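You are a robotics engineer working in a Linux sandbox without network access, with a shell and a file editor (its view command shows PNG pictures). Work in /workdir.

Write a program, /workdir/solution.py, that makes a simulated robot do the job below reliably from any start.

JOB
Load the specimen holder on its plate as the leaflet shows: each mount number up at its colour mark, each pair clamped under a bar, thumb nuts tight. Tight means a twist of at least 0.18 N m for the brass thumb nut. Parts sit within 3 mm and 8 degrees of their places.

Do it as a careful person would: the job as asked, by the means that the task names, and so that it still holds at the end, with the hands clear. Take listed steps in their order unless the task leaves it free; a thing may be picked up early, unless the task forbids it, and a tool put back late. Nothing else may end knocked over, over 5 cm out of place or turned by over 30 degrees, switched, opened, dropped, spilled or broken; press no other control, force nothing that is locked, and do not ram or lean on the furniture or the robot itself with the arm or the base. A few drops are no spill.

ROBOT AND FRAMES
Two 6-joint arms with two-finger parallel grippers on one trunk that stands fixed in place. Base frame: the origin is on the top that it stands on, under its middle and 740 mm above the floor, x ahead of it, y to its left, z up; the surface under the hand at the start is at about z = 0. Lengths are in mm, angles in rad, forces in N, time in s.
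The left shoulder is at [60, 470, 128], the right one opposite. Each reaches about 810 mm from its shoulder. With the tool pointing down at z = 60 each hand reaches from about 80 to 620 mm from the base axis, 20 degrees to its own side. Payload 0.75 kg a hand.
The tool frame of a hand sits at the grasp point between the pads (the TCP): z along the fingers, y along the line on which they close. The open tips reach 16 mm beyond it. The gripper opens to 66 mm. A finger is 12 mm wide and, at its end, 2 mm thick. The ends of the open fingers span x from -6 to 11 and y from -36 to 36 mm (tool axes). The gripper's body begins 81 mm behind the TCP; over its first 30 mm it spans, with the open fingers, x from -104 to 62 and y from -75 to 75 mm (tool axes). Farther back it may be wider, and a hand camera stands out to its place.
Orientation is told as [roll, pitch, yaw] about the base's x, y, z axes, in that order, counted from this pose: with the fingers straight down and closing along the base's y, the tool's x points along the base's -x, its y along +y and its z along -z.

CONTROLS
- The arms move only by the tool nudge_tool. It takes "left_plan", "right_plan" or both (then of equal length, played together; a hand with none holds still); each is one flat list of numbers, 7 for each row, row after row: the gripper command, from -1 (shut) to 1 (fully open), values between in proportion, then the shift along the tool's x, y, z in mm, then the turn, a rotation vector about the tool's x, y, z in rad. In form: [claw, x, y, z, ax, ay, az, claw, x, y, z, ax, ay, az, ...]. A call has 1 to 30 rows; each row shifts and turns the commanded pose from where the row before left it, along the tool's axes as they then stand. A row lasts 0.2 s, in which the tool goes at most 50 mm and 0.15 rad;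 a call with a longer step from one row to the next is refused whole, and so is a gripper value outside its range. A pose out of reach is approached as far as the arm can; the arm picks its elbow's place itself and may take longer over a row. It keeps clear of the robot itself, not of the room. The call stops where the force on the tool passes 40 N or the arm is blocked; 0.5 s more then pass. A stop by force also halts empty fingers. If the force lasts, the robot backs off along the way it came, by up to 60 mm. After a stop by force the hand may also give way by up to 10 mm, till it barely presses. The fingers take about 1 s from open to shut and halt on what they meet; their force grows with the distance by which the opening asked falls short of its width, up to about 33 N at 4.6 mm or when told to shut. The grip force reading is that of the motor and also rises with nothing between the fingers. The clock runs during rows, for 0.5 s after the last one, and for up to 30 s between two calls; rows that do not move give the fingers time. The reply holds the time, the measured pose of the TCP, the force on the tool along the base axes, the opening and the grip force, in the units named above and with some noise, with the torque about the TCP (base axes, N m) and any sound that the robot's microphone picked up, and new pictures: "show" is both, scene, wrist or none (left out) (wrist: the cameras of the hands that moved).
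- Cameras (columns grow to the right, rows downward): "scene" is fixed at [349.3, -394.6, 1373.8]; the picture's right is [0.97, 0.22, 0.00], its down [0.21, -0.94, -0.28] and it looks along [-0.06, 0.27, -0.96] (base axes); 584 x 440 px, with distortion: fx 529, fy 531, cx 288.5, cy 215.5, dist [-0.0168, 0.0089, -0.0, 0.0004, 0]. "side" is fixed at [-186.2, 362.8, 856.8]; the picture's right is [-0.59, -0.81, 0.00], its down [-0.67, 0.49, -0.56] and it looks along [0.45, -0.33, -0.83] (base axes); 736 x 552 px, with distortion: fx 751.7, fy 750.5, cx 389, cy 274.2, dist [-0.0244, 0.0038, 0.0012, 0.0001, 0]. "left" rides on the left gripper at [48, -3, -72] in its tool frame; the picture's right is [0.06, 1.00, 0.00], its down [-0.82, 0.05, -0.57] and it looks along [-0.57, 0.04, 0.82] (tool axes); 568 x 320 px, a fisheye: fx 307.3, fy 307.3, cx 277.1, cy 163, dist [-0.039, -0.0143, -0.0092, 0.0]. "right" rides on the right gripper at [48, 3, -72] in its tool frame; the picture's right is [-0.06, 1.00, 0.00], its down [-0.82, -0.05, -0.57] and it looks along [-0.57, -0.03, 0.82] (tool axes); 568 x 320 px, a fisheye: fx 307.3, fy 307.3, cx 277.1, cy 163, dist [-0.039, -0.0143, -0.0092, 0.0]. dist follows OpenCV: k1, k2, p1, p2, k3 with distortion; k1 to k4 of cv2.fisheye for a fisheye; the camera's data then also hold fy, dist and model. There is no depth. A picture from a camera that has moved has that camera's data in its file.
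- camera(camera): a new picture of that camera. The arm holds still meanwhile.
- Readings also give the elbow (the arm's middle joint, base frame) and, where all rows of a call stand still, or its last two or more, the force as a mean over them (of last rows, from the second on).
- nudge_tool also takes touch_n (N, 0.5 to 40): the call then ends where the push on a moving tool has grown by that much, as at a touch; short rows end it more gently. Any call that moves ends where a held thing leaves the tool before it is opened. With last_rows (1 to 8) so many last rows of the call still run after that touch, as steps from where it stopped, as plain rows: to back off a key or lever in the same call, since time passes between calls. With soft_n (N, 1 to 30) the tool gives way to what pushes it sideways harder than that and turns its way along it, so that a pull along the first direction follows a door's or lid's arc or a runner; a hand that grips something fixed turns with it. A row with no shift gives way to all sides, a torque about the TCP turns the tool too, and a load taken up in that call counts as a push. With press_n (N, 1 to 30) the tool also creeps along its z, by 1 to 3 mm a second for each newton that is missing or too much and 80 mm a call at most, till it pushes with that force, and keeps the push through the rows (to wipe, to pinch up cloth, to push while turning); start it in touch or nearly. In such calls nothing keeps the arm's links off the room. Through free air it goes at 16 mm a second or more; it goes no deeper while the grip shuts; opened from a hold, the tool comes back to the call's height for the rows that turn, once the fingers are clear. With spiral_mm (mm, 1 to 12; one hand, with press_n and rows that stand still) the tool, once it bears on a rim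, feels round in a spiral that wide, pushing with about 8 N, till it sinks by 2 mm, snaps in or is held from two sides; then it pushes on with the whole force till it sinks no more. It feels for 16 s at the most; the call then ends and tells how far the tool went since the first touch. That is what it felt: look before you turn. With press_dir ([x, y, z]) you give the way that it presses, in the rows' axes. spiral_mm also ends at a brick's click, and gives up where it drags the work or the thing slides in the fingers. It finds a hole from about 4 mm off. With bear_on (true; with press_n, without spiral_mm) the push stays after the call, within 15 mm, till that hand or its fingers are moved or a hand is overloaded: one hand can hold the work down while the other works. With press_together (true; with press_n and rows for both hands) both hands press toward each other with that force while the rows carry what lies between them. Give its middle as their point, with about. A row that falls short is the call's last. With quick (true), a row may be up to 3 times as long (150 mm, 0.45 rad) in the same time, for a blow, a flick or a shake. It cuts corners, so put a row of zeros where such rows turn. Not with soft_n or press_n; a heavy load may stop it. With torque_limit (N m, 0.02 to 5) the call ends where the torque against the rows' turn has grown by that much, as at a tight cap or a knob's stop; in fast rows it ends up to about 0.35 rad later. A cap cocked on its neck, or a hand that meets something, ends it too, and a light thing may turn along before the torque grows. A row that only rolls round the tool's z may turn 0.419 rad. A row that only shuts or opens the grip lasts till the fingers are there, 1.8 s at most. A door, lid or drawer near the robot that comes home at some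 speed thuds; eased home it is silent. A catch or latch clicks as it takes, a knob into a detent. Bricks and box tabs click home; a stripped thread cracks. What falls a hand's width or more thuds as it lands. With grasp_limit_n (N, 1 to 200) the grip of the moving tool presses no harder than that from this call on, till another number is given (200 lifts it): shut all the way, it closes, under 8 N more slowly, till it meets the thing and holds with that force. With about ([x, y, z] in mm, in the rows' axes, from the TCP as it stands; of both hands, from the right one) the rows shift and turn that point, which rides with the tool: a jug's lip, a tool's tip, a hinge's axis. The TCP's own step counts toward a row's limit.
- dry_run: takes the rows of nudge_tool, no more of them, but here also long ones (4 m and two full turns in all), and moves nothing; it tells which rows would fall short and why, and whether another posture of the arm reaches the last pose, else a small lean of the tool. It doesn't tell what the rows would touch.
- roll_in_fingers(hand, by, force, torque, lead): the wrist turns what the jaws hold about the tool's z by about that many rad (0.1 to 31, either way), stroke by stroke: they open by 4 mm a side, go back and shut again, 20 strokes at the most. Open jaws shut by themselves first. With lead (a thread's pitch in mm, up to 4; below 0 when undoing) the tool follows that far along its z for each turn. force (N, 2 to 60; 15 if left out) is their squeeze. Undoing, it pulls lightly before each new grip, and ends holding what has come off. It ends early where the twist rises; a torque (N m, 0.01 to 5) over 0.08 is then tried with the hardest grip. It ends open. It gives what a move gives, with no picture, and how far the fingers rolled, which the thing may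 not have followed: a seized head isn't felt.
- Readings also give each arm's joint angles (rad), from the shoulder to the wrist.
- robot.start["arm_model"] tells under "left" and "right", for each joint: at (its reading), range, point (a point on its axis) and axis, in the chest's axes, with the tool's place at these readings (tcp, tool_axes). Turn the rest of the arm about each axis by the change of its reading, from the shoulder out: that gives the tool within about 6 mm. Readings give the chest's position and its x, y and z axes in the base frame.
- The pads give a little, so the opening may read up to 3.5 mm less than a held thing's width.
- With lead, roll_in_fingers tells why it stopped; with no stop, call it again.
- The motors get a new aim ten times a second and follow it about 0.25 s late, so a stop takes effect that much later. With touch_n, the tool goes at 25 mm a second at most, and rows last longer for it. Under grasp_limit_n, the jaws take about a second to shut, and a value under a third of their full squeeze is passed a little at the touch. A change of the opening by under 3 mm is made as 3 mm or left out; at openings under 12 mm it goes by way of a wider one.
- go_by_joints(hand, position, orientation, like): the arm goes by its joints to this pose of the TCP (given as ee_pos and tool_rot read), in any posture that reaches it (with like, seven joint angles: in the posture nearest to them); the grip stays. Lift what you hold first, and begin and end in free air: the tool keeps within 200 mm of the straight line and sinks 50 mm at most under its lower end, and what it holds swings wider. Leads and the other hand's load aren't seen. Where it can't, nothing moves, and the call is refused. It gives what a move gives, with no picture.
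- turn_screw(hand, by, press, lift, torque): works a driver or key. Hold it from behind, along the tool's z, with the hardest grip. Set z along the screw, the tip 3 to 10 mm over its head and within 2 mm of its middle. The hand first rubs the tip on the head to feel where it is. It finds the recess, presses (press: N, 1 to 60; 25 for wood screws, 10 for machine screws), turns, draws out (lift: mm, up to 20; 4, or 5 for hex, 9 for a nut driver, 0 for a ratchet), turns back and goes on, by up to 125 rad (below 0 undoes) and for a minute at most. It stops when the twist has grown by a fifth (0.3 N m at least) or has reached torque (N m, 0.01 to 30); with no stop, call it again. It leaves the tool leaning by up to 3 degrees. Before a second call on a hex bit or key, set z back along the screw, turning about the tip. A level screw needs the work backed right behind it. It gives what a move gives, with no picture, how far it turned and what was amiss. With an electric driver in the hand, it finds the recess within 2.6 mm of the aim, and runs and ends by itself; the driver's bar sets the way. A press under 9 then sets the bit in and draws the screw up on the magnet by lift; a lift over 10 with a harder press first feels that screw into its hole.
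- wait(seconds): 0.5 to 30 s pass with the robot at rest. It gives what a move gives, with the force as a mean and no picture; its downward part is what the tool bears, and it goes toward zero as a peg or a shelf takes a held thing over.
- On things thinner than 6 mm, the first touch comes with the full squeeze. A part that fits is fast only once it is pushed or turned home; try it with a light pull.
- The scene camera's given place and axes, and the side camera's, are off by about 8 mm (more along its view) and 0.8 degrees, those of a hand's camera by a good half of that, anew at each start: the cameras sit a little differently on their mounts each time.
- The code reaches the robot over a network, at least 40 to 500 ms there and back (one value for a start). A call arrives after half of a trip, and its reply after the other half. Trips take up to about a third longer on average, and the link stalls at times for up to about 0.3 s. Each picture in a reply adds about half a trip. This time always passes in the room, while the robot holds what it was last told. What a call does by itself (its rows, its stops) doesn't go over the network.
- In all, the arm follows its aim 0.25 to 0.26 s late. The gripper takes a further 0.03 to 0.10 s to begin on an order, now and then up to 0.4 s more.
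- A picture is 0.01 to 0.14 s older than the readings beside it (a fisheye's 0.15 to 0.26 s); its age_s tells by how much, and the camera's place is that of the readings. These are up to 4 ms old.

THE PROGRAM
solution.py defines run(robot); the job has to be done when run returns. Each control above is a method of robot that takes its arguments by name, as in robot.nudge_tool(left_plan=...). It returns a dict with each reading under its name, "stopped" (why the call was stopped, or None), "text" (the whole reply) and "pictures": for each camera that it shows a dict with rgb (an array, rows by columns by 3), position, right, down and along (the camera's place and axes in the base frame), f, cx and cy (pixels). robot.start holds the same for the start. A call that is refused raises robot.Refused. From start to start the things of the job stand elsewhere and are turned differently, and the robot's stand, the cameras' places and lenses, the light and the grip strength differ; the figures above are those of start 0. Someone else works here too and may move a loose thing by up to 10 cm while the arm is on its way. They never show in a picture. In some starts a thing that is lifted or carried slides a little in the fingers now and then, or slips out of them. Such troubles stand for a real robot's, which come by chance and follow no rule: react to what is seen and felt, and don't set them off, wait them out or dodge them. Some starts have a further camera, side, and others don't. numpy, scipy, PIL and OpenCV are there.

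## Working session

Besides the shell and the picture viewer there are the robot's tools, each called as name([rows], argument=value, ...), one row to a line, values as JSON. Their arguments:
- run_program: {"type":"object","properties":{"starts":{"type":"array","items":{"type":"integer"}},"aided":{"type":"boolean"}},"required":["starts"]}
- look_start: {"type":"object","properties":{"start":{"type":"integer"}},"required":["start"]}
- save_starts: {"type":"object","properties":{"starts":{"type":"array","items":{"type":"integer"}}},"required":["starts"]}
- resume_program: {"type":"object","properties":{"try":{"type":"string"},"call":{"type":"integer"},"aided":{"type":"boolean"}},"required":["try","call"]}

Start 0 reads:
clock: 0.0
left_ee_pos: [315.5, 274.7, 251.9]
left_tool_rot: [0.007, 0.009, -0.002]
left_ft_force: [-0.1, 0.9, -1.1]
left_torque: [-0.03, 0.02, -0.02]
left_finger_gap: 66.0
left_grasp_force: 0.1
left_joint angles: [0.653, -0.115, 0.0, 1.623, 0.0, 1.646, 0.651]
left_elbow: [80.1, 454.9, 433.0]
right_ee_pos: [287.4, -24.0, 221.2]
right_tool_rot: [-0.016, 0.009, 0.003]
right_ft_force: [-0.2, 0.2, -0.1]
right_torque: [0.02, -0.01, -0.01]
right_finger_gap: 66.0
right_grasp_force: 0.1
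right_joint angles: [1.1, 0.578, 0.0, 0.744, 0.002, 1.838, 1.096]
right_elbow: [157.0, -279.9, 347.0]
chest position: [-0.1, 0.2, 128.1]
chest axes: [[1.0, 0.0, 0.0], [0.0, 1.0, 0.0], [0.0, 0.0, 1.0]]
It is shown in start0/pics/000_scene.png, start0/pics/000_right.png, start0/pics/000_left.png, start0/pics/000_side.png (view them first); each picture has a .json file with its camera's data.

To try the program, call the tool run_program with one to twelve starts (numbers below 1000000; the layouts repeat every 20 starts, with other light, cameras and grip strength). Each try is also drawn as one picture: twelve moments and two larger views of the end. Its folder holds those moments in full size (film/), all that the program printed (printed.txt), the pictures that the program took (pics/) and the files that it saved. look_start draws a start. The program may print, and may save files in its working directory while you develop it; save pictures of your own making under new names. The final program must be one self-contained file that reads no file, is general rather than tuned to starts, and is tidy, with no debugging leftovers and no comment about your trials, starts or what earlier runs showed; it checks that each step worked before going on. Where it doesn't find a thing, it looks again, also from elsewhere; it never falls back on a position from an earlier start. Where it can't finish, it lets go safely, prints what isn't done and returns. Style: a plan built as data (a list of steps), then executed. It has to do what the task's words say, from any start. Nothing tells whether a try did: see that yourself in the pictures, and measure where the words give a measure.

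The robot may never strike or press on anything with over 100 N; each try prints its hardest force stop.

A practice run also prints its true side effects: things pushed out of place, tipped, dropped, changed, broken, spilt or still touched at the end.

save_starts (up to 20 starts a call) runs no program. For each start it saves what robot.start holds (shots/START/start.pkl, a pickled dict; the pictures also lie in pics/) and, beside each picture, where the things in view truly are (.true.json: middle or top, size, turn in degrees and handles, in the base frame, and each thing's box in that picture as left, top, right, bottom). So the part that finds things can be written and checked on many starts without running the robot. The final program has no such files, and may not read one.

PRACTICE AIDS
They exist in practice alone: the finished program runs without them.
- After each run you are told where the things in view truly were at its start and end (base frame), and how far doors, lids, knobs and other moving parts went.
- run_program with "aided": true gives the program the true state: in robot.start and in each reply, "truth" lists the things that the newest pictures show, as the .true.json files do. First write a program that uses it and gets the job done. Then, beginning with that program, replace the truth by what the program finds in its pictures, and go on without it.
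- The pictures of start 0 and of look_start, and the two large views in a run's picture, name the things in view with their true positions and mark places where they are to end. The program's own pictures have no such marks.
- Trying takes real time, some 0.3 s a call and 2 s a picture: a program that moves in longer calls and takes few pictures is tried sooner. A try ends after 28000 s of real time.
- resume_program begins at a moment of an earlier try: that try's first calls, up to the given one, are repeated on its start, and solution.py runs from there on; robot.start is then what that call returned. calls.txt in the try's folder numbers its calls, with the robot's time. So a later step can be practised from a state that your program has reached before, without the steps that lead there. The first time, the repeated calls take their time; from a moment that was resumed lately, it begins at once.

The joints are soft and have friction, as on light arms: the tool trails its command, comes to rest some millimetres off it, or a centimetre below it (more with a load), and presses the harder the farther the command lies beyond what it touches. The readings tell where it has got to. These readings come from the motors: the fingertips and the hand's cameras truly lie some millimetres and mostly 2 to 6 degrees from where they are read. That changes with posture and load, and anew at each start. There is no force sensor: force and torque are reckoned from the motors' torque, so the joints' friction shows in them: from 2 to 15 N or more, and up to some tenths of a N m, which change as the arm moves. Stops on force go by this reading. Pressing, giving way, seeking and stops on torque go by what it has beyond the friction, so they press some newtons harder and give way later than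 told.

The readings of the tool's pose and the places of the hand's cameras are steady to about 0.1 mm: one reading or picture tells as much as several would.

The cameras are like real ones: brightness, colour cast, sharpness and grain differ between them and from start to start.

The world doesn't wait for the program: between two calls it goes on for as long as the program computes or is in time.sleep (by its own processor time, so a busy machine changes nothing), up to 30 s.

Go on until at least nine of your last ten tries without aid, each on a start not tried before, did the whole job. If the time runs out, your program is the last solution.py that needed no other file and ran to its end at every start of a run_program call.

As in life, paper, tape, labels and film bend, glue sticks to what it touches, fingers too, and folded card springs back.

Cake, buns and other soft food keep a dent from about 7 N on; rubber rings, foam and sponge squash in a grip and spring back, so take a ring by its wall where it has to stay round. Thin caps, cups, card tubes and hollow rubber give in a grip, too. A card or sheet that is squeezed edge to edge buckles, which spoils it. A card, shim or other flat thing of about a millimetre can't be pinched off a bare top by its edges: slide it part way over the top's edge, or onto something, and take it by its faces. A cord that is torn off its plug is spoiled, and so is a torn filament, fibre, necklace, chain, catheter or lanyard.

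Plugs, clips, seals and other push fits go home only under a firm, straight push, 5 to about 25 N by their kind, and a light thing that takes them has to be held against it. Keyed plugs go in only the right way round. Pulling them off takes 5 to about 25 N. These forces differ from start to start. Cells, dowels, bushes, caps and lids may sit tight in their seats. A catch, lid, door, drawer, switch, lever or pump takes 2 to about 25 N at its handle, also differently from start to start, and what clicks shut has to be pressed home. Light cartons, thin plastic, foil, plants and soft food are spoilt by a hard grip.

```bash
cd /workdir; ls -laR . | head -50; for f in start0/pics/*.json; do echo $f; cat $f; echo; done; nproc; free -g; python3 -c "import cv2, scipy, numpy; print(cv2.__version__, scipy.__version__, numpy.__version__)"
```

```text
.:
total 16
drwxr-xr-x  4 agent agent 4096 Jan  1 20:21 .
drwxr-xr-x 22 root  root  4096 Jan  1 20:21 ..
drwxr-xr-x  2 agent agent 4096 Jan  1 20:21 pics
drwxr-xr-x  3 agent agent 4096 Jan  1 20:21 start0

./pics:
total 8
drwxr-xr-x 2 agent agent 4096 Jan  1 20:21 .
drwxr-xr-x 4 agent agent 4096 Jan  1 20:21 ..

./start0:
total 12
drwxr-xr-x 3 agent agent 4096 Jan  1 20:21 .
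drwxr-xr-x 4 agent agent 4096 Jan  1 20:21 ..
drwxr-xr-x 2 agent agent 4096 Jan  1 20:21 pics

./start0/pics:
total 1488
drwxr-xr-x 2 agent agent   4096 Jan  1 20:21 .
drwxr-xr-x 3 agent agent   4096 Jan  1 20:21 ..
-rw-r--r-- 1 agent agent    269 Jan  1  1970 000_left.json
-rw-r--r-- 1 agent agent 249908 Jan  1  1970 000_left.png
-rw-r--r-- 1 agent agent    271 Jan  1  1970 000_right.json
-rw-r--r-- 1 agent agent 299929 Jan  1  1970 000_right.png
-rw-r--r-- 1 agent agent    271 Jan  1  1970 000_scene.json
-rw-r--r-- 1 agent agent 374528 Jan  1  1970 000_scene.png
-rw-r--r-- 1 agent agent    275 Jan  1  1970 000_side.json
-rw-r--r-- 1 agent agent 561811 Jan  1  1970 000_side.png
start0/pics/000_left.json
{"position": [269.6, 272.0, 323.3], "right": [-0.0578, 0.9983, 0.0073], "down": [0.8221, 0.0434, 0.5677], "along": [0.5664, 0.0388, -0.8233], "f": 307.3, "cx": 277.1, "cy": 163.0, "fy": 307.3, "dist": [-0.039, -0.0143, -0.0092, 0.0], "model": "fisheye", "age_s": 0.235}
start0/pics/000_right.json
{"position": [240.8, -20.5, 293.4], "right": [0.0574, 0.9982, -0.0168], "down": [0.8222, -0.0377, 0.5679], "along": [0.5663, -0.0464, -0.8229], "f": 307.3, "cx": 277.1, "cy": 163.0, "fy": 307.3, "dist": [-0.039, -0.0143, -0.0092, 0.0], "model": "fisheye", "age_s": 0.182}
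start0/pics/000_scene.json
{"position": [349.3, -394.6, 1373.8], "right": [0.975, 0.2222, 0.0], "down": [0.2134, -0.9365, -0.2782], "along": [-0.0618, 0.2712, -0.9605], "f": 529.0, "cx": 288.5, "cy": 215.5, "fy": 531.0, "dist": [-0.0168, 0.0089, -0.0, 0.0004, 0], "model": "radial", "age_s": 0.039}
start0/pics/000_side.json
{"position": [-186.2, 362.8, 856.8], "right": [-0.5913, -0.8064, 0.0], "down": [-0.6666, 0.4888, -0.5628], "along": [0.4538, -0.3328, -0.8266], "f": 751.7, "cx": 389.0, "cy": 274.2, "fy": 750.5, "dist": [-0.0244, 0.0038, 0.0012, 0.0001, 0], "model": "radial", "age_s": 0.025}
2
               total        used        free      shared  buff/cache   available
Mem:               3           0           3           0           0           3
Swap:              0           0           0
4.12.0 1.16.1 2.3.5
```

View /workdir/start0/pics/000_scene.png

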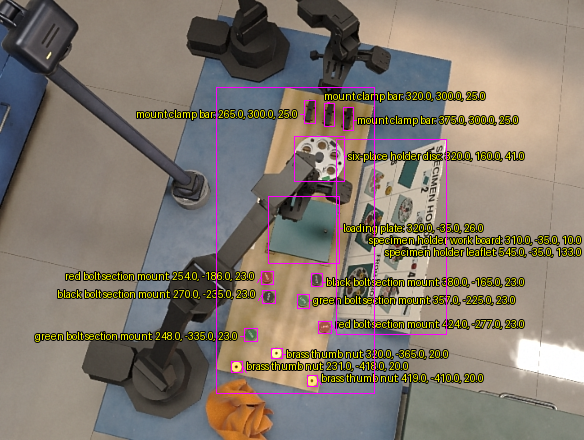

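View /workdir/start0/pics/000_right.png

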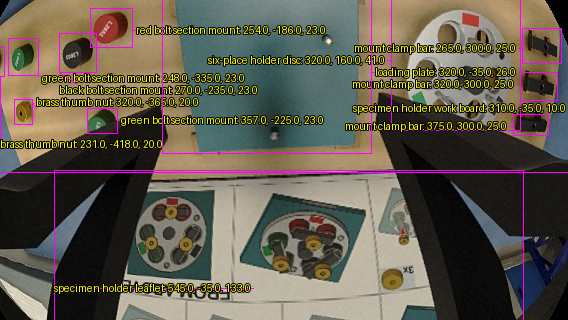

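View /workdir/start0/pics/000_left.png

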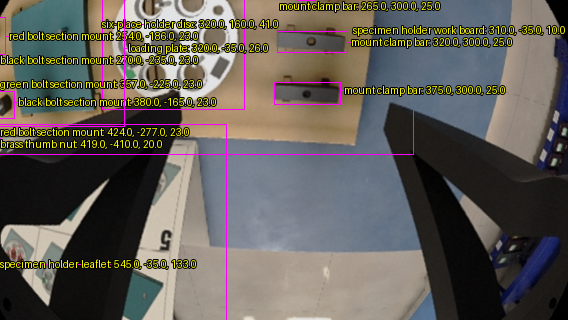

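View /workdir/start0/pics/000_side.png

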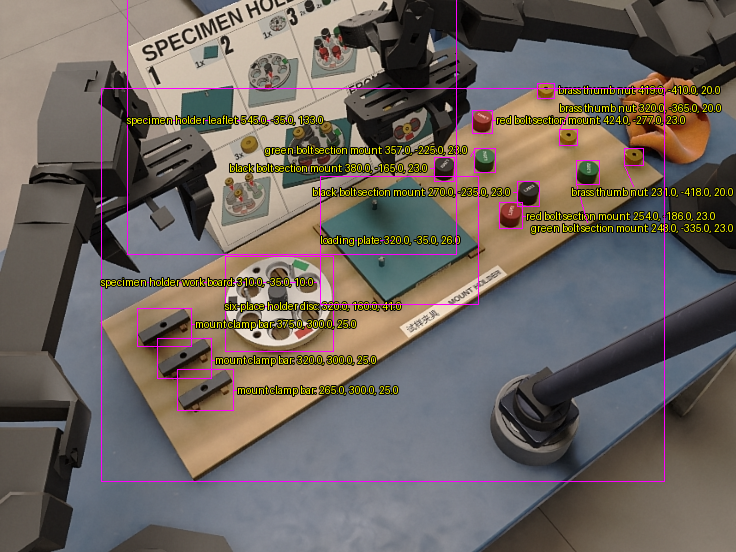

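save_starts(starts=[0,1,2,3,4,5,6,7,8,9,10,11,12,13,14,15,16,17,18,19])

```text
shots/0: start.pkl, pics/000_scene.true.json, pics/000_right.true.json, pics/000_left.true.json, pics/000_side.true.json
shots/1: start.pkl, pics/000_scene.true.json, pics/000_right.true.json, pics/000_left.true.json, pics/000_side.true.json
shots/2: start.pkl, pics/000_scene.true.json, pics/000_right.true.json, pics/000_left.true.json, pics/000_side.true.json
shots/3: start.pkl, pics/000_scene.true.json, pics/000_right.true.json, pics/000_left.true.json, pics/000_side.true.json
shots/4: start.pkl, pics/000_scene.true.json, pics/000_right.true.json, pics/000_left.true.json, pics/000_side.true.json
shots/5: start.pkl, pics/000_scene.true.json, pics/000_right.true.json, pics/000_left.true.json, pics/000_side.true.json
shots/6: start.pkl, pics/000_scene.true.json, pics/000_right.true.json, pics/000_left.true.json, pics/000_side.true.json
shots/7: start.pkl, pics/000_scene.true.json, pics/000_right.true.json, pics/000_left.true.json, pics/000_side.true.json
shots/8: start.pkl, pics/000_scene.true.json, pics/000_right.true.json, pics/000_left.true.json, pics/000_side.true.json
shots/9: start.pkl, pics/000_scene.true.json, pics/000_right.true.json, pics/000_left.true.json, pics/000_side.true.json
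shots/10: start.pkl, pics/000_scene.true.json, pics/000_right.true.json, pics/000_left.true.json, pics/000_side.true.json
shots/11: start.pkl, pics/000_scene.true.json, pics/000_right.true.json, pics/000_left.true.json, pics/000_side.true.json
shots/12: start.pkl, pics/000_scene.true.json, pics/000_right.true.json, pics/000_left.true.json, pics/000_side.true.json
shots/13: start.pkl, pics/000_scene.true.json, pics/000_right.true.json, pics/000_left.true.json, pics/000_side.true.json
shots/14: start.pkl, pics/000_scene.true.json, pics/000_right.true.json, pics/000_left.true.json, pics/000_side.true.json
shots/15: start.pkl, pics/000_scene.true.json, pics/000_right.true.json, pics/000_left.true.json, pics/000_side.true.json
shots/16: start.pkl, pics/000_scene.true.json, pics/000_right.true.json, pics/000_left.true.json, pics/000_side.true.json
shots/17: start.pkl, pics/000_scene.true.json, pics/000_right.true.json, pics/000_left.true.json, pics/000_side.true.json
shots/18: start.pkl, pics/000_scene.true.json, pics/000_right.true.json, pics/000_left.true.json, pics/000_side.true.json
shots/19: start.pkl, pics/000_scene.true.json, pics/000_right.true.json, pics/000_left.true.json, pics/000_side.true.json
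```

```bash
cd /workdir; ls -R shots/0; cat shots/0/pics/000_scene.true.json; echo; python3 -c "
import pickle
d=pickle.load(open('shots/0/start.pkl','rb'))
for k,v in d.items():
    if k=='pictures':
        for c,p in v.items(): print(c,{a:(b if a!='rgb' else b.shape) for a,b in p.items()})
    else: print(k,repr(v))
"
```

```text
shots/0:
pics
start.pkl

shots/0/pics:
000_left.json
000_left.png
000_left.true.json
000_right.json
000_right.png
000_right.true.json
000_scene.json
000_scene.png
000_scene.true.json
000_side.json
000_side.png
000_side.true.json
{"time_s": 0.0, "things": [{"name": "six-place holder disc", "centre": [320.0, 160.0, 41.0], "size": [138.0, 138.0, 42.0], "yaw": -90.0, "tilt": 0, "foot_top_z": [20.0, 62.0], "box": [294, 136, 344, 181]}, {"name": "red bolt section mount", "centre": [254.0, -186.0, 23.0], "size": [30.0, 30.0, 22.0], "yaw": -54.0, "tilt": 0, "foot_top_z": [12.0, 34.0], "box": [261, 271, 273, 284]}, {"name": "red bolt section mount", "centre": [424.0, -277.0, 23.0], "size": [30.0, 30.0, 22.0], "yaw": 18.0, "tilt": 0, "foot_top_z": [12.0, 34.0], "box": [318, 321, 331, 333]}, {"name": "mount clamp bar", "centre": [265.0, 300.0, 25.0], "size": [66.0, 16.0, 10.0], "yaw": -90.0, "tilt": 0, "foot_top_z": [20.0, 30.0], "box": [304, 100, 315, 123]}, {"name": "green bolt section mount", "centre": [357.0, -225.0, 23.0], "size": [30.0, 30.0, 22.0], "yaw": -34.0, "tilt": 0, "foot_top_z": [12.0, 34.0], "box": [297, 294, 309, 308]}, {"name": "green bolt section mount", "centre": [248.0, -335.0, 23.0], "size": [30.0, 30.0, 22.0], "yaw": -45.0, "tilt": 0, "foot_top_z": [12.0, 34.0], "box": [244, 328, 257, 341]}, {"name": "mount clamp bar", "centre": [320.0, 300.0, 25.0], "size": [66.0, 16.0, 10.0], "yaw": -90.0, "tilt": 0, "foot_top_z": [20.0, 30.0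], "box": [324, 103, 334, 126]}, {"name": "black bolt section mount", "centre": [380.0, -165.0, 23.0], "size": [30.0, 30.0, 22.0], "yaw": 109.0, "tilt": 0, "foot_top_z": [12.0, 34.0], "box": [311, 273, 322, 286]}, {"name": "black bolt section mount", "centre": [270.0, -235.0, 23.0], "size": [30.0, 30.0, 22.0], "yaw": -90.0, "tilt": 0, "foot_top_z": [12.0, 34.0], "box": [262, 290, 275, 303]}, {"name": "mount clamp bar", "centre": [375.0, 300.0, 25.0], "size": [66.0, 16.0, 10.0], "yaw": -90.0, "tilt": 0, "foot_top_z": [20.0, 30.0], "box": [343, 107, 353, 130]}, {"name": "brass thumb nut", "centre": [231.0, -418.0, 20.0], "size": [26.0, 26.0, 15.0], "yaw": -14.0, "tilt": 0, "foot_top_z": [12.0, 27.0], "box": [231, 361, 242, 372]}, {"name": "brass thumb nut", "centre": [320.0, -365.0, 20.0], "size": [26.0, 26.0, 15.0], "yaw": -90.0, "tilt": 0, "foot_top_z": [12.0, 27.0], "box": [271, 348, 282, 358]}, {"name": "brass thumb nut", "centre": [419.0, -410.0, 20.0], "size": [26.0, 26.0, 15.0], "yaw": -91.0, "tilt": 0, "foot_top_z": [12.0, 27.0], "box": [307, 375, 317, 386]}, {"name": "loading plate", "centre": [320.0, -35.0, 26.0], "size": [160.0, 160.0, 28.0], "yaw": -90.0, "tilt": 0, "foot_top_z": [12.0, 40.0], "box": [268, 196, 339, 263]}, {"name": "specimen holder work board", "centre": [310.0, -35.0, 10.0], "size": [800.0, 260.0, 20.0], "yaw": -90.0, "tilt": 0, "foot_top_z": [0.0, 20.0], "box": [216, 87, 374, 393]}, {"name": "specimen holder leaflet", "centre": [545.0, -35.0, 133.0], "size": [420.0, 193.0, 265.0], "yaw": -90.0, "tilt": 0, "foot_top_z": [0.0, 265.0], "box": [336, 139, 446, 334]}]}
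stopped None
text 'clock: 0.0\nleft_ee_pos: [315.5, 274.7, 251.9]\nleft_tool_rot: [0.007, 0.009, -0.002]\nleft_ft_force: [-0.1, 0.9, -1.1]\nleft_torque: [-0.03, 0.02, -0.02]\nleft_finger_gap: 66.0\nleft_grasp_force: 0.1\nleft_joint angles: [0.653, -0.115, 0.0, 1.623, 0.0, 1.646, 0.651]\nleft_elbow: [80.1, 454.9, 433.0]\nright_ee_pos: [287.4, -24.0, 221.2]\nright_tool_rot: [-0.016, 0.009, 0.003]\nright_ft_force: [-0.2, 0.2, -0.1]\nright_torque: [0.02, -0.01, -0.01]\nright_finger_gap: 66.0\nright_grasp_force: 0.1\nright_joint angles: [1.1, 0.578, 0.0, 0.744, 0.002, 1.838, 1.096]\nright_elbow: [157.0, -279.9, 347.0]\nchest position: [-0.1, 0.2, 128.1]\nchest axes: [[1.0, 0.0, 0.0], [0.0, 1.0, 0.0], [0.0, 0.0, 1.0]]'
clock 0.0
left_ee_pos [315.5, 274.7, 251.9]
left_tool_rot [0.007, 0.009, -0.002]
left_ft_force [-0.1, 0.9, -1.1]
left_torque [-0.03, 0.02, -0.02]
left_finger_gap 66.0
left_grasp_force 0.1
left_joint angles [0.653, -0.115, 0.0, 1.623, 0.0, 1.646, 0.651]
left_elbow [80.1, 454.9, 433.0]
right_ee_pos [287.4, -24.0, 221.2]
right_tool_rot [-0.016, 0.009, 0.003]
right_ft_force [-0.2, 0.2, -0.1]
right_torque [0.02, -0.01, -0.01]
right_finger_gap 66.0
right_grasp_force 0.1
right_joint angles [1.1, 0.578, 0.0, 0.744, 0.002, 1.838, 1.096]
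right_elbow [157.0, -279.9, 347.0]
chest position [-0.1, 0.2, 128.1]
chest axes [[1.0, 0.0, 0.0], [0.0, 1.0, 0.0], [0.0, 0.0, 1.0]]
scene {'position': array([ 349.3, -394.6, 1373.8]), 'right': array([0.975 , 0.2222, 0.    ]), 'down': array([ 0.2134, -0.9365, -0.2782]), 'along': array([-0.0618,  0.2712, -0.9605]), 'f': 529.0, 'cx': 288.5, 'cy': 215.5, 'fy': 531.0, 'dist': array([-0.0168,  0.0089, -0.    ,  0.0004,  0.    ]), 'model': 'radial', 'age_s': 0.039, 'rgb': (440, 584, 3)}
right {'position': array([240.8, -20.5, 293.4]), 'right': array([ 0.0574,  0.9982, -0.0168]), 'down': array([ 0.8222, -0.0377,  0.5679]), 'along': array([ 0.5663, -0.0464, -0.8229]), 'f': 307.3, 'cx': 277.1, 'cy': 163.0, 'fy': 307.3, 'dist': array([-0.039 , -0.0143, -0.0092,  0.    ]), 'model': 'fisheye', 'age_s': 0.182, 'rgb': (320, 568, 3)}
left {'position': array([269.6, 272. , 323.3]), 'right': array([-0.0578,  0.9983,  0.0073]), 'down': array([0.8221, 0.0434, 0.5677]), 'along': array([ 0.5664,  0.0388, -0.8233]), 'f': 307.3, 'cx': 277.1, 'cy': 163.0, 'fy': 307.3, 'dist': array([-0.039 , -0.0143, -0.0092,  0.    ]), 'model': 'fisheye', 'age_s': 0.235, 'rgb': (320, 568, 3)}
side {'position': array([-186.2,  362.8,  856.8]), 'right': array([-0.5913, -0.8064,  0.    ]), 'down': array([-0.6666,  0.4888, -0.5628]), 'along': array([ 0.4538, -0.3328, -0.8266]), 'f': 751.7, 'cx': 389.0, 'cy': 274.2, 'fy': 750.5, 'dist': array([-0.0244,  0.0038,  0.0012,  0.0001,  0.    ]), 'model': 'radial', 'age_s': 0.025, 'rgb': (552, 736, 3)}
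arm_model {'left': {'at': [0.65275, -0.11554, 0.0, 1.62333, 0.0, 1.64602, 0.65083], 'range': [[-3.05433, 3.05433], [-1.81514, 1.22173], [0.0, 0.0], [0.03491, 3.10669], [-3.05433, 3.05433], [-1.8326, 2.19911], [-3.05433, 3.05433]], 'point': [[60.0, 470.0, -48.0], [60.0, 470.0, 0.0], [60.0, 470.0, 0.0], [79.5, 455.1, 304.9], [238.1, 333.8, 317.5], [317.3, 273.2, 323.8], [316.3, 274.0, 219.1]], 'axis': [[0.0, 0.0, -1.0], [0.6074, 0.7944, 0.0], [0.0, 0.0, 0.0], [0.6074, 0.7944, 0.0], [-0.7928, 0.6062, -0.063], [0.6074, 0.7944, 0.0001], [0.0097, -0.0075, 0.9999]], 'slides': [False, False, False, False, False, False, False], 'tcp': [315.5, 274.7, 124.1], 'tool_axes': [[-1.0, 0.0011, 0.0089], [0.0012, 1.0, 0.0075], [-0.0089, 0.0075, -0.9999]]}, 'right': {'at': [1.09868, 0.57735, 0.0, 0.74421, 0.00175, 1.83836, 1.09519], 'range': [[-3.05433, 3.05433], [-1.81514, 1.22173], [0.0, 0.0], [0.03491, 3.10669], [-3.05433, 3.05433], [-1.8326, 2.19911], [-3.05433, 3.05433]], 'point': [[60.0, -470.0, -48.0], [60.0, -470.0, 0.0], [60.0, -470.0, 0.0], [157.1, -279.7, 218.9], [245.3, -107.1, 268.3], [289.3, -20.8, 292.9], [288.3, -22.4, 188.2]], 'axis': [[0.0, 0.0, 1.0], [-0.8906, 0.4547, 0.0], [0.0, 0.0, 0.0], [-0.8906, 0.4547, 0.0], [0.4406, 0.8631, 0.2467], [-0.8908, 0.4543, 0.0016], [-0.0097, -0.0155, -0.9998]], 'slides': [False, False, False, False, False, False, False], 'tcp': [287.5, -23.9, 93.2], 'tool_axes': [[-1.0, -0.0031, 0.009], [-0.0032, 0.9999, -0.0155], [-0.009, -0.0155, -0.9998]]}}
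```

```bash
cd /workdir; python3 -c "
import pickle,json
for s in range(20):
    d=pickle.load(open(f'shots/{s}/start.pkl','rb'))
    t=json.load(open(f'shots/{s}/pics/000_scene.true.json'))['things']
    print('==',s,[k for k in ('scene','side','left','right') if k in d], d['left_ee_pos'],d['right_ee_pos'], d['scene']['position'], d['scene']['rgb'].shape, d['scene']['f'], d['left']['rgb'].shape, d['left']['f'])
    for o in t: print('   ',o['name'],o['centre'],o['size'],o['yaw'])
" | head -400
```

```text
Traceback (most recent call last):
  File "<string>", line 6, in <module>
    print('==',s,[k for k in ('scene','side','left','right') if k in d], d['left_ee_pos'],d['right_ee_pos'], d['scene']['position'], d['scene']['rgb'].shape, d['scene']['f'], d['left']['rgb'].shape, d['left']['f'])
                                                                                                             ~^^^^^^^^^
KeyError: 'scene'
```

```bash
cd /workdir; python3 -c "
import pickle,json
for s in range(20):
    d=pickle.load(open(f'shots/{s}/start.pkl','rb'))
    p=d['pictures']
    t=json.load(open(f'shots/{s}/pics/000_scene.true.json'))['things']
    print('==',s,list(p), d['left_ee_pos'],d['right_ee_pos'], p['scene']['position'], p['scene']['rgb'].shape, p['scene']['f'], p['left']['rgb'].shape, p['left']['f'], d['chest position'], d['arm_model']['left']['point'][0])
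    print('   ', ' | '.join(o['name'].replace('bolt section ','').replace('specimen holder ','').replace('six-place holder ','').replace('mount clamp ','').replace('brass thumb ','')+' %d,%d,%d'%(o['centre'][0],o['centre'][1],o['yaw']) for o in t))
" | head -400
```

```text
== 0 ['scene', 'right', 'left', 'side'] [315.5, 274.7, 251.9] [287.4, -24.0, 221.2] [ 349.3 -394.6 1373.8] (440, 584, 3) 529.0 (320, 568, 3) 307.3 [-0.1, 0.2, 128.1] [60.0, 470.0, -48.0]
    disc 320,160,-90 | red mount 254,-186,-54 | red mount 424,-277,18 | bar 265,300,-90 | green mount 357,-225,-34 | green mount 248,-335,-45 | bar 320,300,-90 | black mount 380,-165,109 | black mount 270,-235,-90 | bar 375,300,-90 | nut 231,-418,-14 | nut 320,-365,-90 | nut 419,-410,-91 | loading plate 320,-35,-90 | work board 310,-35,-90 | leaflet 545,-35,-90
== 1 ['scene', 'right', 'left', 'side'] [292.0, 407.6, 328.9] [395.3, -469.5, 203.4] [ -29.3  -37.7 1101.9] (440, 584, 3) 443.1 (320, 568, 3) 307.3 [-0.0, -0.1, 128.0] [60.0, 470.0, -48.0]Traceback (most recent call last):
  File "<string>", line 8, in <module>
    print('   ', ' | '.join(o['name'].replace('bolt section ','').replace('specimen holder ','').replace('six-place holder ','').replace('mount clamp ','').replace('brass thumb ','')+' %d,%d,%d'%(o['centre'][0],o['centre'][1],o['yaw']) for o in t))
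                 ~~~~~~~~~~^^^^^^^^^^^^^^^^^^^^^^^^^^^^^^^^^^^^^^^^^^^^^^^^^^^^^^^^^^^^^^^^^^^^^^^^^^^^^^^^^^^^^^^^^^^^^^^^^^^^^^^^^^^^^^^^^^^^^^^^^^^^^^^^^^^^^^^^^^^^^^^^^^^^^^^^^^^^^^^^^^^^^^^^^^^^^^^^^^^^^^^^^^^^^^^^^^^^^^^^^^^^^^^^^^^^^^^^^^^^
  File "<string>", line 8, in <genexpr>
    print('   ', ' | '.join(o['name'].replace('bolt section ','').replace('specimen holder ','').replace('six-place holder ','').replace('mount clamp ','').replace('brass thumb ','')+' %d,%d,%d'%(o['centre'][0],o['centre'][1],o['yaw']) for o in t))
                                                                                                                                                                                                                                  ~^^^^^^^
KeyError: 'yaw'
```

```bash
cd /workdir; cat shots/1/pics/000_scene.true.json | head -c 1500; echo; python3 -c "
import pickle,json
for s in range(20):
    d=pickle.load(open(f'shots/{s}/start.pkl','rb'))
    p=d['pictures']
    t=json.load(open(f'shots/{s}/pics/000_scene.true.json'))['things']
    print('==',s,list(p), d['left_ee_pos'],d['right_ee_pos'], p['scene']['position'], p['scene']['rgb'].shape, p['scene']['f'], p['left']['rgb'].shape, p['left']['f'], d['chest position'], d['arm_model']['left']['point'][0])
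    print('   ', ' | '.join(o['name'].replace('bolt section ','').replace('specimen holder ','').replace('six-place holder ','').replace('mount clamp ','').replace('brass thumb ','')+' %d,%d,%s'%(o['centre'][0],o['centre'][1],o.get('yaw')) for o in t))
" | head -400
```

```text
{"time_s": 0.0, "things": [{"name": "six-place holder disc", "centre": [320.0, 260.0, 41.0], "size": [138.0, 138.0, 42.0], "yaw": -90.0, "tilt": 0, "foot_top_z": [20.0, 62.0], "box": [171, 179, 226, 231]}, {"name": "red bolt section mount", "centre": [301.0, -57.0, 23.0], "size": [30.0, 30.0, 22.0], "yaw": -46.0, "tilt": 0, "foot_top_z": [12.0, 34.0], "box": [313, 224, 325, 238]}, {"name": "red bolt section mount", "centre": [363.0, -214.0, 23.0], "size": [30.0, 30.0, 22.0], "yaw": 38.0, "tilt": 0, "foot_top_z": [12.0, 34.0], "box": [377, 211, 390, 224]}, {"name": "mount clamp bar", "centre": [265.0, 400.0, 25.0], "size": [66.0, 16.0, 10.0], "yaw": -90.0, "tilt": 0, "foot_top_z": [20.0, 30.0], "box": [127, 211, 154, 222]}, {"name": "green bolt section mount", "centre": [360.0, -135.0, 23.0], "size": [30.0, 30.0, 22.0], "yaw": -90.0, "tilt": 0, "foot_top_z": [12.0, 34.0], "box": [346, 206, 359, 220]}, {"name": "green bolt section mount", "centre": [251.0, -192.0, 23.0], "size": [30.0, 30.0, 22.0], "yaw": 7.0, "tilt": 0, "foot_top_z": [12.0, 34.0], "box": [364, 251, 377, 265]}, {"name": "mount clamp bar", "centre": [320.0, 400.0, 25.0], "size": [66.0, 16.0, 10.0], "yaw": -90.0, "tilt": 0, "foot_top_z": [20.0, 30.0], "box": [133, 192, 160, 202]}, {"name": "black bolt section mount", "centre": [366.0, -86.0, 23.0], "size": [30.0, 30.0, 22.0], "yaw": -108.0, "tilt": 0, "foot_top_z": [12.0, 34.0], "box": [328, 202, 340, 216]}, {"name": "black bolt section mount", "centre": [270.0, 
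== 0 ['scene', 'right', 'left', 'side'] [315.5, 274.7, 251.9] [287.4, -24.0, 221.2] [ 349.3 -394.6 1373.8] (440, 584, 3) 529.0 (320, 568, 3) 307.3 [-0.1, 0.2, 128.1] [60.0, 470.0, -48.0]
    disc 320,160,-90.0 | red mount 254,-186,-54.0 | red mount 424,-277,18.0 | bar 265,300,-90.0 | green mount 357,-225,-34.0 | green mount 248,-335,-45.0 | bar 320,300,-90.0 | black mount 380,-165,109.0 | black mount 270,-235,-90.0 | bar 375,300,-90.0 | nut 231,-418,-14.0 | nut 320,-365,-90.0 | nut 419,-410,-91.0 | loading plate 320,-35,-90.0 | work board 310,-35,-90.0 | leaflet 545,-35,-90.0
== 1 ['scene', 'right', 'left', 'side'] [292.0, 407.6, 328.9] [395.3, -469.5, 203.4] [ -29.3  -37.7 1101.9] (440, 584, 3) 443.1 (320, 568, 3) 307.3 [-0.0, -0.1, 128.0] [60.0, 470.0, -48.0]
    disc 320,260,-90.0 | red mount 301,-57,-46.0 | red mount 363,-214,38.0 | bar 265,400,-90.0 | green mount 360,-135,-90.0 | green mount 251,-192,7.0 | bar 320,400,-90.0 | black mount 366,-86,-108.0 | black mount 270,-135,-90.0 | bar 375,400,-90.0 | nut 260,-265,-90.0 | nut 337,-284,-55.0 | nut 426,-271,126.0 | orange cloth 279,-432,None
== 2 ['scene', 'right', 'left', 'side'] [290.0, 203.0, 299.1] [351.3, -38.2, 223.8] [ 579.3   77.7 1372.2] (440, 584, 3) 580.8 (320, 568, 3) 307.3 [-0.0, -0.1, 128.0] [60.0, 470.0, -48.0]
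    disc 320,160,-90.0 | red mount 255,-179,81.0 | red mount 407,-284,-54.0 | bar 265,300,-90.0 | green mount 405,-206,85.0 | green mount 305,-290,-103.0 | bar 320,300,-90.0 | black mount 360,-175,-90.0 | black mount 270,-235,-90.0 | bar 375,300,-90.0 | nut 267,-377,158.0 | nut 331,-418,-153.0 | nut 378,-424,177.0 | loading plate 320,-35,-90.0 | work board 310,-35,-90.0 | leaflet 545,-35,-90.0
== 3 ['scene', 'right', 'left', 'side'] [315.2, 275.6, 331.6] [288.6, -12.2, 221.7] [ 518.1 -199.6 1027. ] (440, 584, 3) 387.8 (320, 568, 3) 307.3 [0.1, -0.1, 127.9] [60.0, 470.0, -48.0]
    disc 320,160,-90.0 | red mount 264,-168,-166.0 | red mount 427,-307,118.0 | bar 265,300,-90.0 | green mount 359,-206,12.0 | green mount 305,-309,-115.0 | bar 320,300,-90.0 | black mount 366,-157,-7.0 | black mount 296,-226,-77.0 | bar 375,300,-90.0 | nut 214,-372,-61.0 | nut 336,-393,100.0 | nut 409,-448,-2.0 | loading plate 320,-35,-90.0 | work board 310,-35,-90.0 | leaflet 545,-35,-90.0
== 4 ['scene', 'right', 'left', 'side'] [387.4, 373.8, 248.5] [387.2, -626.7, 210.4] [-139.6 -190.  1084.8] (440, 584, 3) 421.3 (320, 568, 3) 307.3 [-0.1, 0.0, 128.1] [60.0, 470.0, -48.0]
    disc 320,160,-90.0 | red mount 278,-160,-18.0 | red mount 414,-265,159.0 | bar 265,300,-90.0 | green mount 360,-235,-90.0 | green mount 249,-306,144.0 | bar 320,300,-90.0 | black mount 374,-189,73.0 | black mount 270,-235,-90.0 | bar 375,300,-90.0 | nut 249,-412,134.0 | nut 300,-368,171.0 | nut 370,-403,12.0 | orange cloth 279,-532,None
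== 5 ['scene', 'right', 'left', 'side'] [364.2, 397.0, 316.7] [288.5, -9.1, 221.3] [ 435.7 -155.4 1052.7] (440, 584, 3) 400.3 (320, 568, 3) 307.3 [0.1, -0.1, 128.0] [60.0, 470.0, -48.0]
    disc 320,160,-90.0 | red mount 270,-175,-90.0 | red mount 360,-295,-90.0 | bar 265,300,-90.0 | green mount 360,-235,-90.0 | green mount 251,-287,-24.0 | bar 320,300,-90.0 | black mount 412,-173,-158.0 | black mount 270,-235,-90.0 | bar 375,300,-90.0 | nut 285,-361,71.0 | nut 336,-416,94.0 | nut 408,-320,-90.0 | loading plate 320,-35,-90.0 | work board 310,-35,-90.0 | leaflet 545,-35,-90.0
== 6 ['scene', 'right', 'left', 'side'] [434.6, 344.0, 223.4] [350.7, -45.9, 221.2] [ 466.1 -163.6 1014. ] (440, 584, 3) 399.5 (320, 568, 3) 307.3 [0.0, -0.1, 127.9] [60.0, 470.0, -48.0]
    disc 320,160,-90.0 | red mount 247,-169,-116.0 | red mount 409,-270,109.0 | bar 265,300,-90.0 | green mount 360,-235,-90.0 | green mount 270,-295,-90.0 | bar 320,300,-90.0 | black mount 360,-175,-90.0 | black mount 270,-235,-90.0 | bar 375,300,-90.0 | nut 301,-377,51.0 | nut 317,-316,104.0 | nut 407,-351,-147.0 | loading plate 320,-35,-90.0 | work board 310,-35,-90.0 | leaflet 545,-35,-90.0
== 7 ['scene', 'right', 'left', 'side'] [285.9, 208.7, 314.7] [350.6, -43.7, 222.9] [ 628.6 -232.4 1337.5] (440, 584, 3) 580.8 (320, 568, 3) 307.3 [-0.1, -0.1, 127.9] [60.0, 470.0, -48.0]
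    disc 320,160,-90.0 | red mount 291,-167,-126.0 | red mount 360,-295,-90.0 | bar 265,300,-90.0 | green mount 386,-244,-117.0 | green mount 300,-323,140.0 | bar 320,300,-90.0 | black mount 346,-157,-122.0 | black mount 270,-235,-90.0 | bar 375,300,-90.0 | nut 215,-360,92.0 | nut 331,-398,155.0 | nut 388,-387,-78.0 | loading plate 320,-35,-90.0 | work board 310,-35,-90.0 | leaflet 545,-35,-90.0
== 8 ['scene', 'right', 'left', 'side'] [420.3, 317.9, 223.5] [288.6, -18.8, 221.9] [ 560.6 -211.6 1367.3] (440, 584, 3) 564.4 (320, 568, 3) 307.3 [0.2, 0.1, 128.1] [60.0, 470.0, -48.0]
    disc 320,160,-90.0 | red mount 253,-149,-156.0 | red mount 383,-318,-179.0 | bar 265,300,-90.0 | green mount 400,-230,-131.0 | green mount 270,-295,-90.0 | bar 320,300,-90.0 | black mount 402,-175,-111.0 | black mount 287,-236,22.0 | bar 375,300,-90.0 | nut 208,-335,-74.0 | nut 330,-402,124.0 | nut 398,-407,106.0 | loading plate 320,-35,-90.0 | work board 310,-35,-90.0 | leaflet 545,-35,-90.0
== 9 ['scene', 'right', 'left', 'side'] [375.7, 414.4, 297.4] [348.6, -57.5, 222.0] [ 484.7 -100.  1405.8] (440, 584, 3) 580.8 (320, 568, 3) 307.3 [-0.0, 0.1, 127.9] [60.0, 470.0, -48.0]
    disc 320,160,-90.0 | red mount 270,-175,-90.0 | red mount 362,-282,-177.0 | bar 265,300,-90.0 | green mount 360,-235,-90.0 | green mount 267,-306,-123.0 | bar 320,300,-90.0 | black mount 387,-162,14.0 | black mount 270,-235,-90.0 | bar 375,300,-90.0 | nut 222,-403,-176.0 | nut 305,-384,-148.0 | nut 382,-335,-55.0 | loading plate 320,-35,-90.0 | work board 310,-35,-90.0 | leaflet 545,-35,-90.0
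== 10 ['scene', 'right', 'left', 'side'] [305.0, 286.6, 332.0] [348.8, -51.5, 221.8] [ 453.7  -33.8 1056.3] (440, 584, 3) 536.2 (320, 568, 3) 307.3 [-0.3, 0.0, 128.0] [60.0, 470.0, -48.0]
    disc 320,160,-90.0 | red mount 270,-175,-90.0 | red mount 390,-304,-50.0 | bar 265,300,-90.0 | green mount 396,-226,-162.0 | green mount 270,-295,-90.0 | bar 320,300,-90.0 | black mount 360,-175,-90.0 | black mount 270,-235,-90.0 | bar 375,300,-90.0 | nut 260,-365,-90.0 | nut 292,-408,-10.0 | nut 406,-426,3.0 | loading plate 320,-35,-90.0 | work board 310,-35,-90.0 | leaflet 545,-35,-90.0
== 11 ['scene', 'right', 'left', 'side'] [312.8, 278.0, 252.5] [349.2, -53.1, 221.4] [ 402.5 -168.  1037.8] (440, 584, 3) 423.7 (320, 568, 3) 307.3 [0.1, 0.2, 127.9] [60.0, 470.0, -48.0]
    disc 320,160,-90.0 | red mount 251,-168,-123.0 | red mount 411,-308,-153.0 | bar 265,300,-90.0 | green mount 410,-252,-29.0 | green mount 270,-295,-90.0 | bar 320,300,-90.0 | black mount 376,-172,-150.0 | black mount 270,-235,-90.0 | bar 375,300,-90.0 | nut 238,-386,-134.0 | nut 320,-365,-90.0 | nut 358,-340,-2.0 | loading plate 320,-35,-90.0 | work board 310,-35,-90.0 | leaflet 545,-35,-90.0
== 12 ['scene', 'right', 'left', 'side'] [408.8, 407.1, 271.8] [288.4, -10.1, 222.1] [ 418.6  143.  1436.5] (440, 584, 3) 580.8 (320, 568, 3) 307.3 [-0.0, -0.0, 128.0] [60.0, 470.0, -48.0]
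    disc 320,160,-90.0 | red mount 270,-175,-90.0 | red mount 360,-295,-90.0 | bar 265,300,-90.0 | green mount 366,-248,156.0 | green mount 262,-312,-157.0 | bar 320,300,-90.0 | black mount 398,-186,22.0 | black mount 251,-228,129.0 | bar 375,300,-90.0 | nut 236,-379,-60.0 | nut 344,-400,-114.0 | nut 417,-399,34.0 | loading plate 320,-35,-90.0 | work board 310,-35,-90.0 | leaflet 545,-35,-90.0
== 13 ['scene', 'right', 'left', 'side'] [298.6, 376.4, 303.5] [395.3, -470.5, 203.3] [ 188.5 -106.  1112.7] (440, 584, 3) 424.3 (320, 568, 3) 307.3 [-0.3, 0.1, 128.0] [60.0, 470.0, -48.0]
    disc 320,210,-90.0 | red mount 302,-119,81.0 | red mount 378,-258,-139.0 | bar 265,350,-90.0 | green mount 360,-185,-90.0 | green mount 270,-245,-90.0 | bar 320,350,-90.0 | black mount 360,-125,-90.0 | black mount 270,-185,-90.0 | bar 375,350,-90.0 | nut 224,-300,-180.0 | nut 345,-366,-22.0 | nut 421,-320,139.0 | orange cloth 279,-482,None
== 14 ['scene', 'right', 'left', 'side'] [297.3, 294.0, 293.9] [384.0, -633.3, 211.2] [ -33.6 -416.2 1077.1] (440, 584, 3) 512.1 (320, 568, 3) 307.3 [0.0, 0.1, 127.9] [60.0, 470.0, -48.0]
    disc 320,160,-90.0 | red mount 270,-175,-90.0 | red mount 455,-301,29.0 | bar 265,300,-90.0 | green mount 390,-226,6.0 | green mount 298,-295,176.0 | bar 320,300,-90.0 | black mount 360,-175,-90.0 | black mount 288,-235,151.0 | bar 375,300,-90.0 | nut 293,-406,0.0 | nut 320,-365,-90.0 | nut 451,-425,93.0 | orange cloth 279,-532,None | loading plate 320,-35,-90.0 | work board 310,-35,-90.0
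== 15 ['scene', 'right', 'left', 'side'] [356.0, 303.4, 245.6] [285.8, -43.6, 272.3] [ 737.2 -118.3 1342.3] (440, 584, 3) 580.8 (320, 568, 3) 307.3 [-0.2, 0.0, 127.9] [60.0, 470.0, -48.0]
    disc 320,160,-90.0 | red mount 274,-155,-137.0 | red mount 452,-320,-116.0 | bar 265,300,-90.0 | green mount 360,-235,-90.0 | green mount 301,-290,-141.0 | bar 320,300,-90.0 | black mount 364,-186,-94.0 | black mount 296,-229,134.0 | bar 375,300,-90.0 | nut 271,-383,97.0 | nut 320,-365,-90.0 | nut 451,-434,-88.0 | loading plate 320,-35,-90.0 | work board 310,-35,-90.0 | leaflet 545,-35,-90.0
== 16 ['scene', 'right', 'left', 'side'] [315.7, 377.7, 295.9] [395.6, -469.4, 203.4] [  -2.8 -164.8 1083.9] (440, 584, 3) 424.5 (320, 568, 3) 307.3 [0.1, 0.1, 128.0] [60.0, 470.0, -48.0]
    disc 320,260,-90.0 | red mount 250,-75,22.0 | red mount 453,-228,38.0 | bar 265,400,-90.0 | green mount 362,-156,-21.0 | green mount 300,-217,163.0 | bar 320,400,-90.0 | black mount 360,-75,-90.0 | black mount 270,-135,-90.0 | bar 375,400,-90.0 | nut 242,-268,-78.0 | nut 329,-314,37.0 | nut 442,-350,-167.0 | orange cloth 279,-432,None | loading plate 320,65,-90.0 | work board 310,65,-90.0
== 17 ['scene', 'right', 'left', 'side'] [369.3, 326.1, 287.1] [288.8, -3.6, 221.8] [ 541.4 -183.3  988. ] (440, 584, 3) 441.7 (320, 568, 3) 307.3 [0.0, 0.1, 127.9] [60.0, 470.0, -48.0]
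    disc 320,160,-90.0 | red mount 270,-175,-90.0 | red mount 433,-297,-76.0 | bar 265,300,-90.0 | green mount 405,-236,118.0 | green mount 246,-302,-40.0 | bar 320,300,-90.0 | black mount 391,-160,-156.0 | black mount 270,-235,-90.0 | bar 375,300,-90.0 | nut 207,-356,26.0 | nut 315,-375,141.0 | nut 378,-325,-107.0 | loading plate 320,-35,-90.0 | work board 310,-35,-90.0 | leaflet 545,-35,-90.0
== 18 ['scene', 'right', 'left', 'side'] [384.5, 368.1, 268.9] [351.3, -38.5, 221.4] [ 530.8 -329.9 1340.5] (440, 584, 3) 546.2 (320, 568, 3) 307.3 [-0.0, 0.1, 128.0] [60.0, 470.0, -48.0]
    disc 320,160,-90.0 | red mount 283,-157,-124.0 | red mount 411,-278,-155.0 | bar 265,300,-90.0 | green mount 360,-235,-90.0 | green mount 265,-323,129.0 | bar 320,300,-90.0 | black mount 393,-186,13.0 | black mount 270,-235,-90.0 | bar 375,300,-90.0 | nut 299,-409,17.0 | nut 326,-342,169.0 | nut 425,-339,-47.0 | loading plate 320,-35,-90.0 | work board 310,-35,-90.0 | leaflet 545,-35,-90.0
== 19 ['scene', 'right', 'left', 'side'] [347.5, 332.0, 256.1] [349.5, -48.5, 221.6] [ 454.3 -137.5 1403.7] (440, 584, 3) 580.8 (320, 568, 3) 307.3 [0.1, 0.0, 127.9] [60.0, 470.0, -48.0]
    disc 320,160,-90.0 | red mount 270,-175,-90.0 | red mount 396,-293,79.0 | bar 265,300,-90.0 | green mount 360,-235,-90.0 | green mount 270,-295,-90.0 | bar 320,300,-90.0 | black mount 405,-182,41.0 | black mount 270,-235,-90.0 | bar 375,300,-90.0 | nut 207,-379,174.0 | nut 314,-348,-31.0 | nut 365,-415,139.0 | loading plate 320,-35,-90.0 | work board 310,-35,-90.0 | leaflet 545,-35,-90.0
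```

```bash
cd /workdir; mkdir -p v; cat > /workdir/mont.py <<'EOF'
import sys, cv2, numpy as np
def montage(imgs, cols, out, scale=1.0):
    imgs=[cv2.resize(i,None,fx=scale,fy=scale,interpolation=cv2.INTER_CUBIC if scale>1 else cv2.INTER_AREA) if scale!=1 else i for i in imgs]
    h=max(i.shape[0] for i in imgs); w=max(i.shape[1] for i in imgs)
    rows=(len(imgs)+cols-1)//cols
    M=np.zeros((rows*h,cols*w,3),np.uint8)
    for k,i in enumerate(imgs):
        M[(k//cols)*h:(k//cols)*h+i.shape[0],(k%cols)*w:(k%cols)*w+i.shape[1]]=i
    cv2.imwrite(out,M)
if __name__=='__main__':
    out=sys.argv[1]; cols=int(sys.argv[2]); sc=float(sys.argv[3])
    ims=[]
    for f in sys.argv[4:]:
        i=cv2.imread(f); cv2.putText(i,'/'.join(f.split('/')[-3:]),(3,12),0,0.4,(0,255,255),1); ims.append(i)
    montage(ims,cols,out,sc)
EOF
python3 mont.py v/scenes_a.png 3 1 shots/{0,1,2,3,4,5,6,7,8}/pics/000_scene.png
python3 -c "
import cv2
i=cv2.imread('shots/0/pics/000_side.png'); cv2.imwrite('v/side0.png',cv2.resize(i[0:420,80:680],None,fx=2.6,fy=2.6,interpolation=cv2.INTER_CUBIC))
i=cv2.imread('shots/0/pics/000_right.png'); cv2.imwrite('v/right0.png',cv2.resize(i,None,fx=2.6,fy=2.6,interpolation=cv2.INTER_CUBIC))
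"
```

```text
(no output)
```

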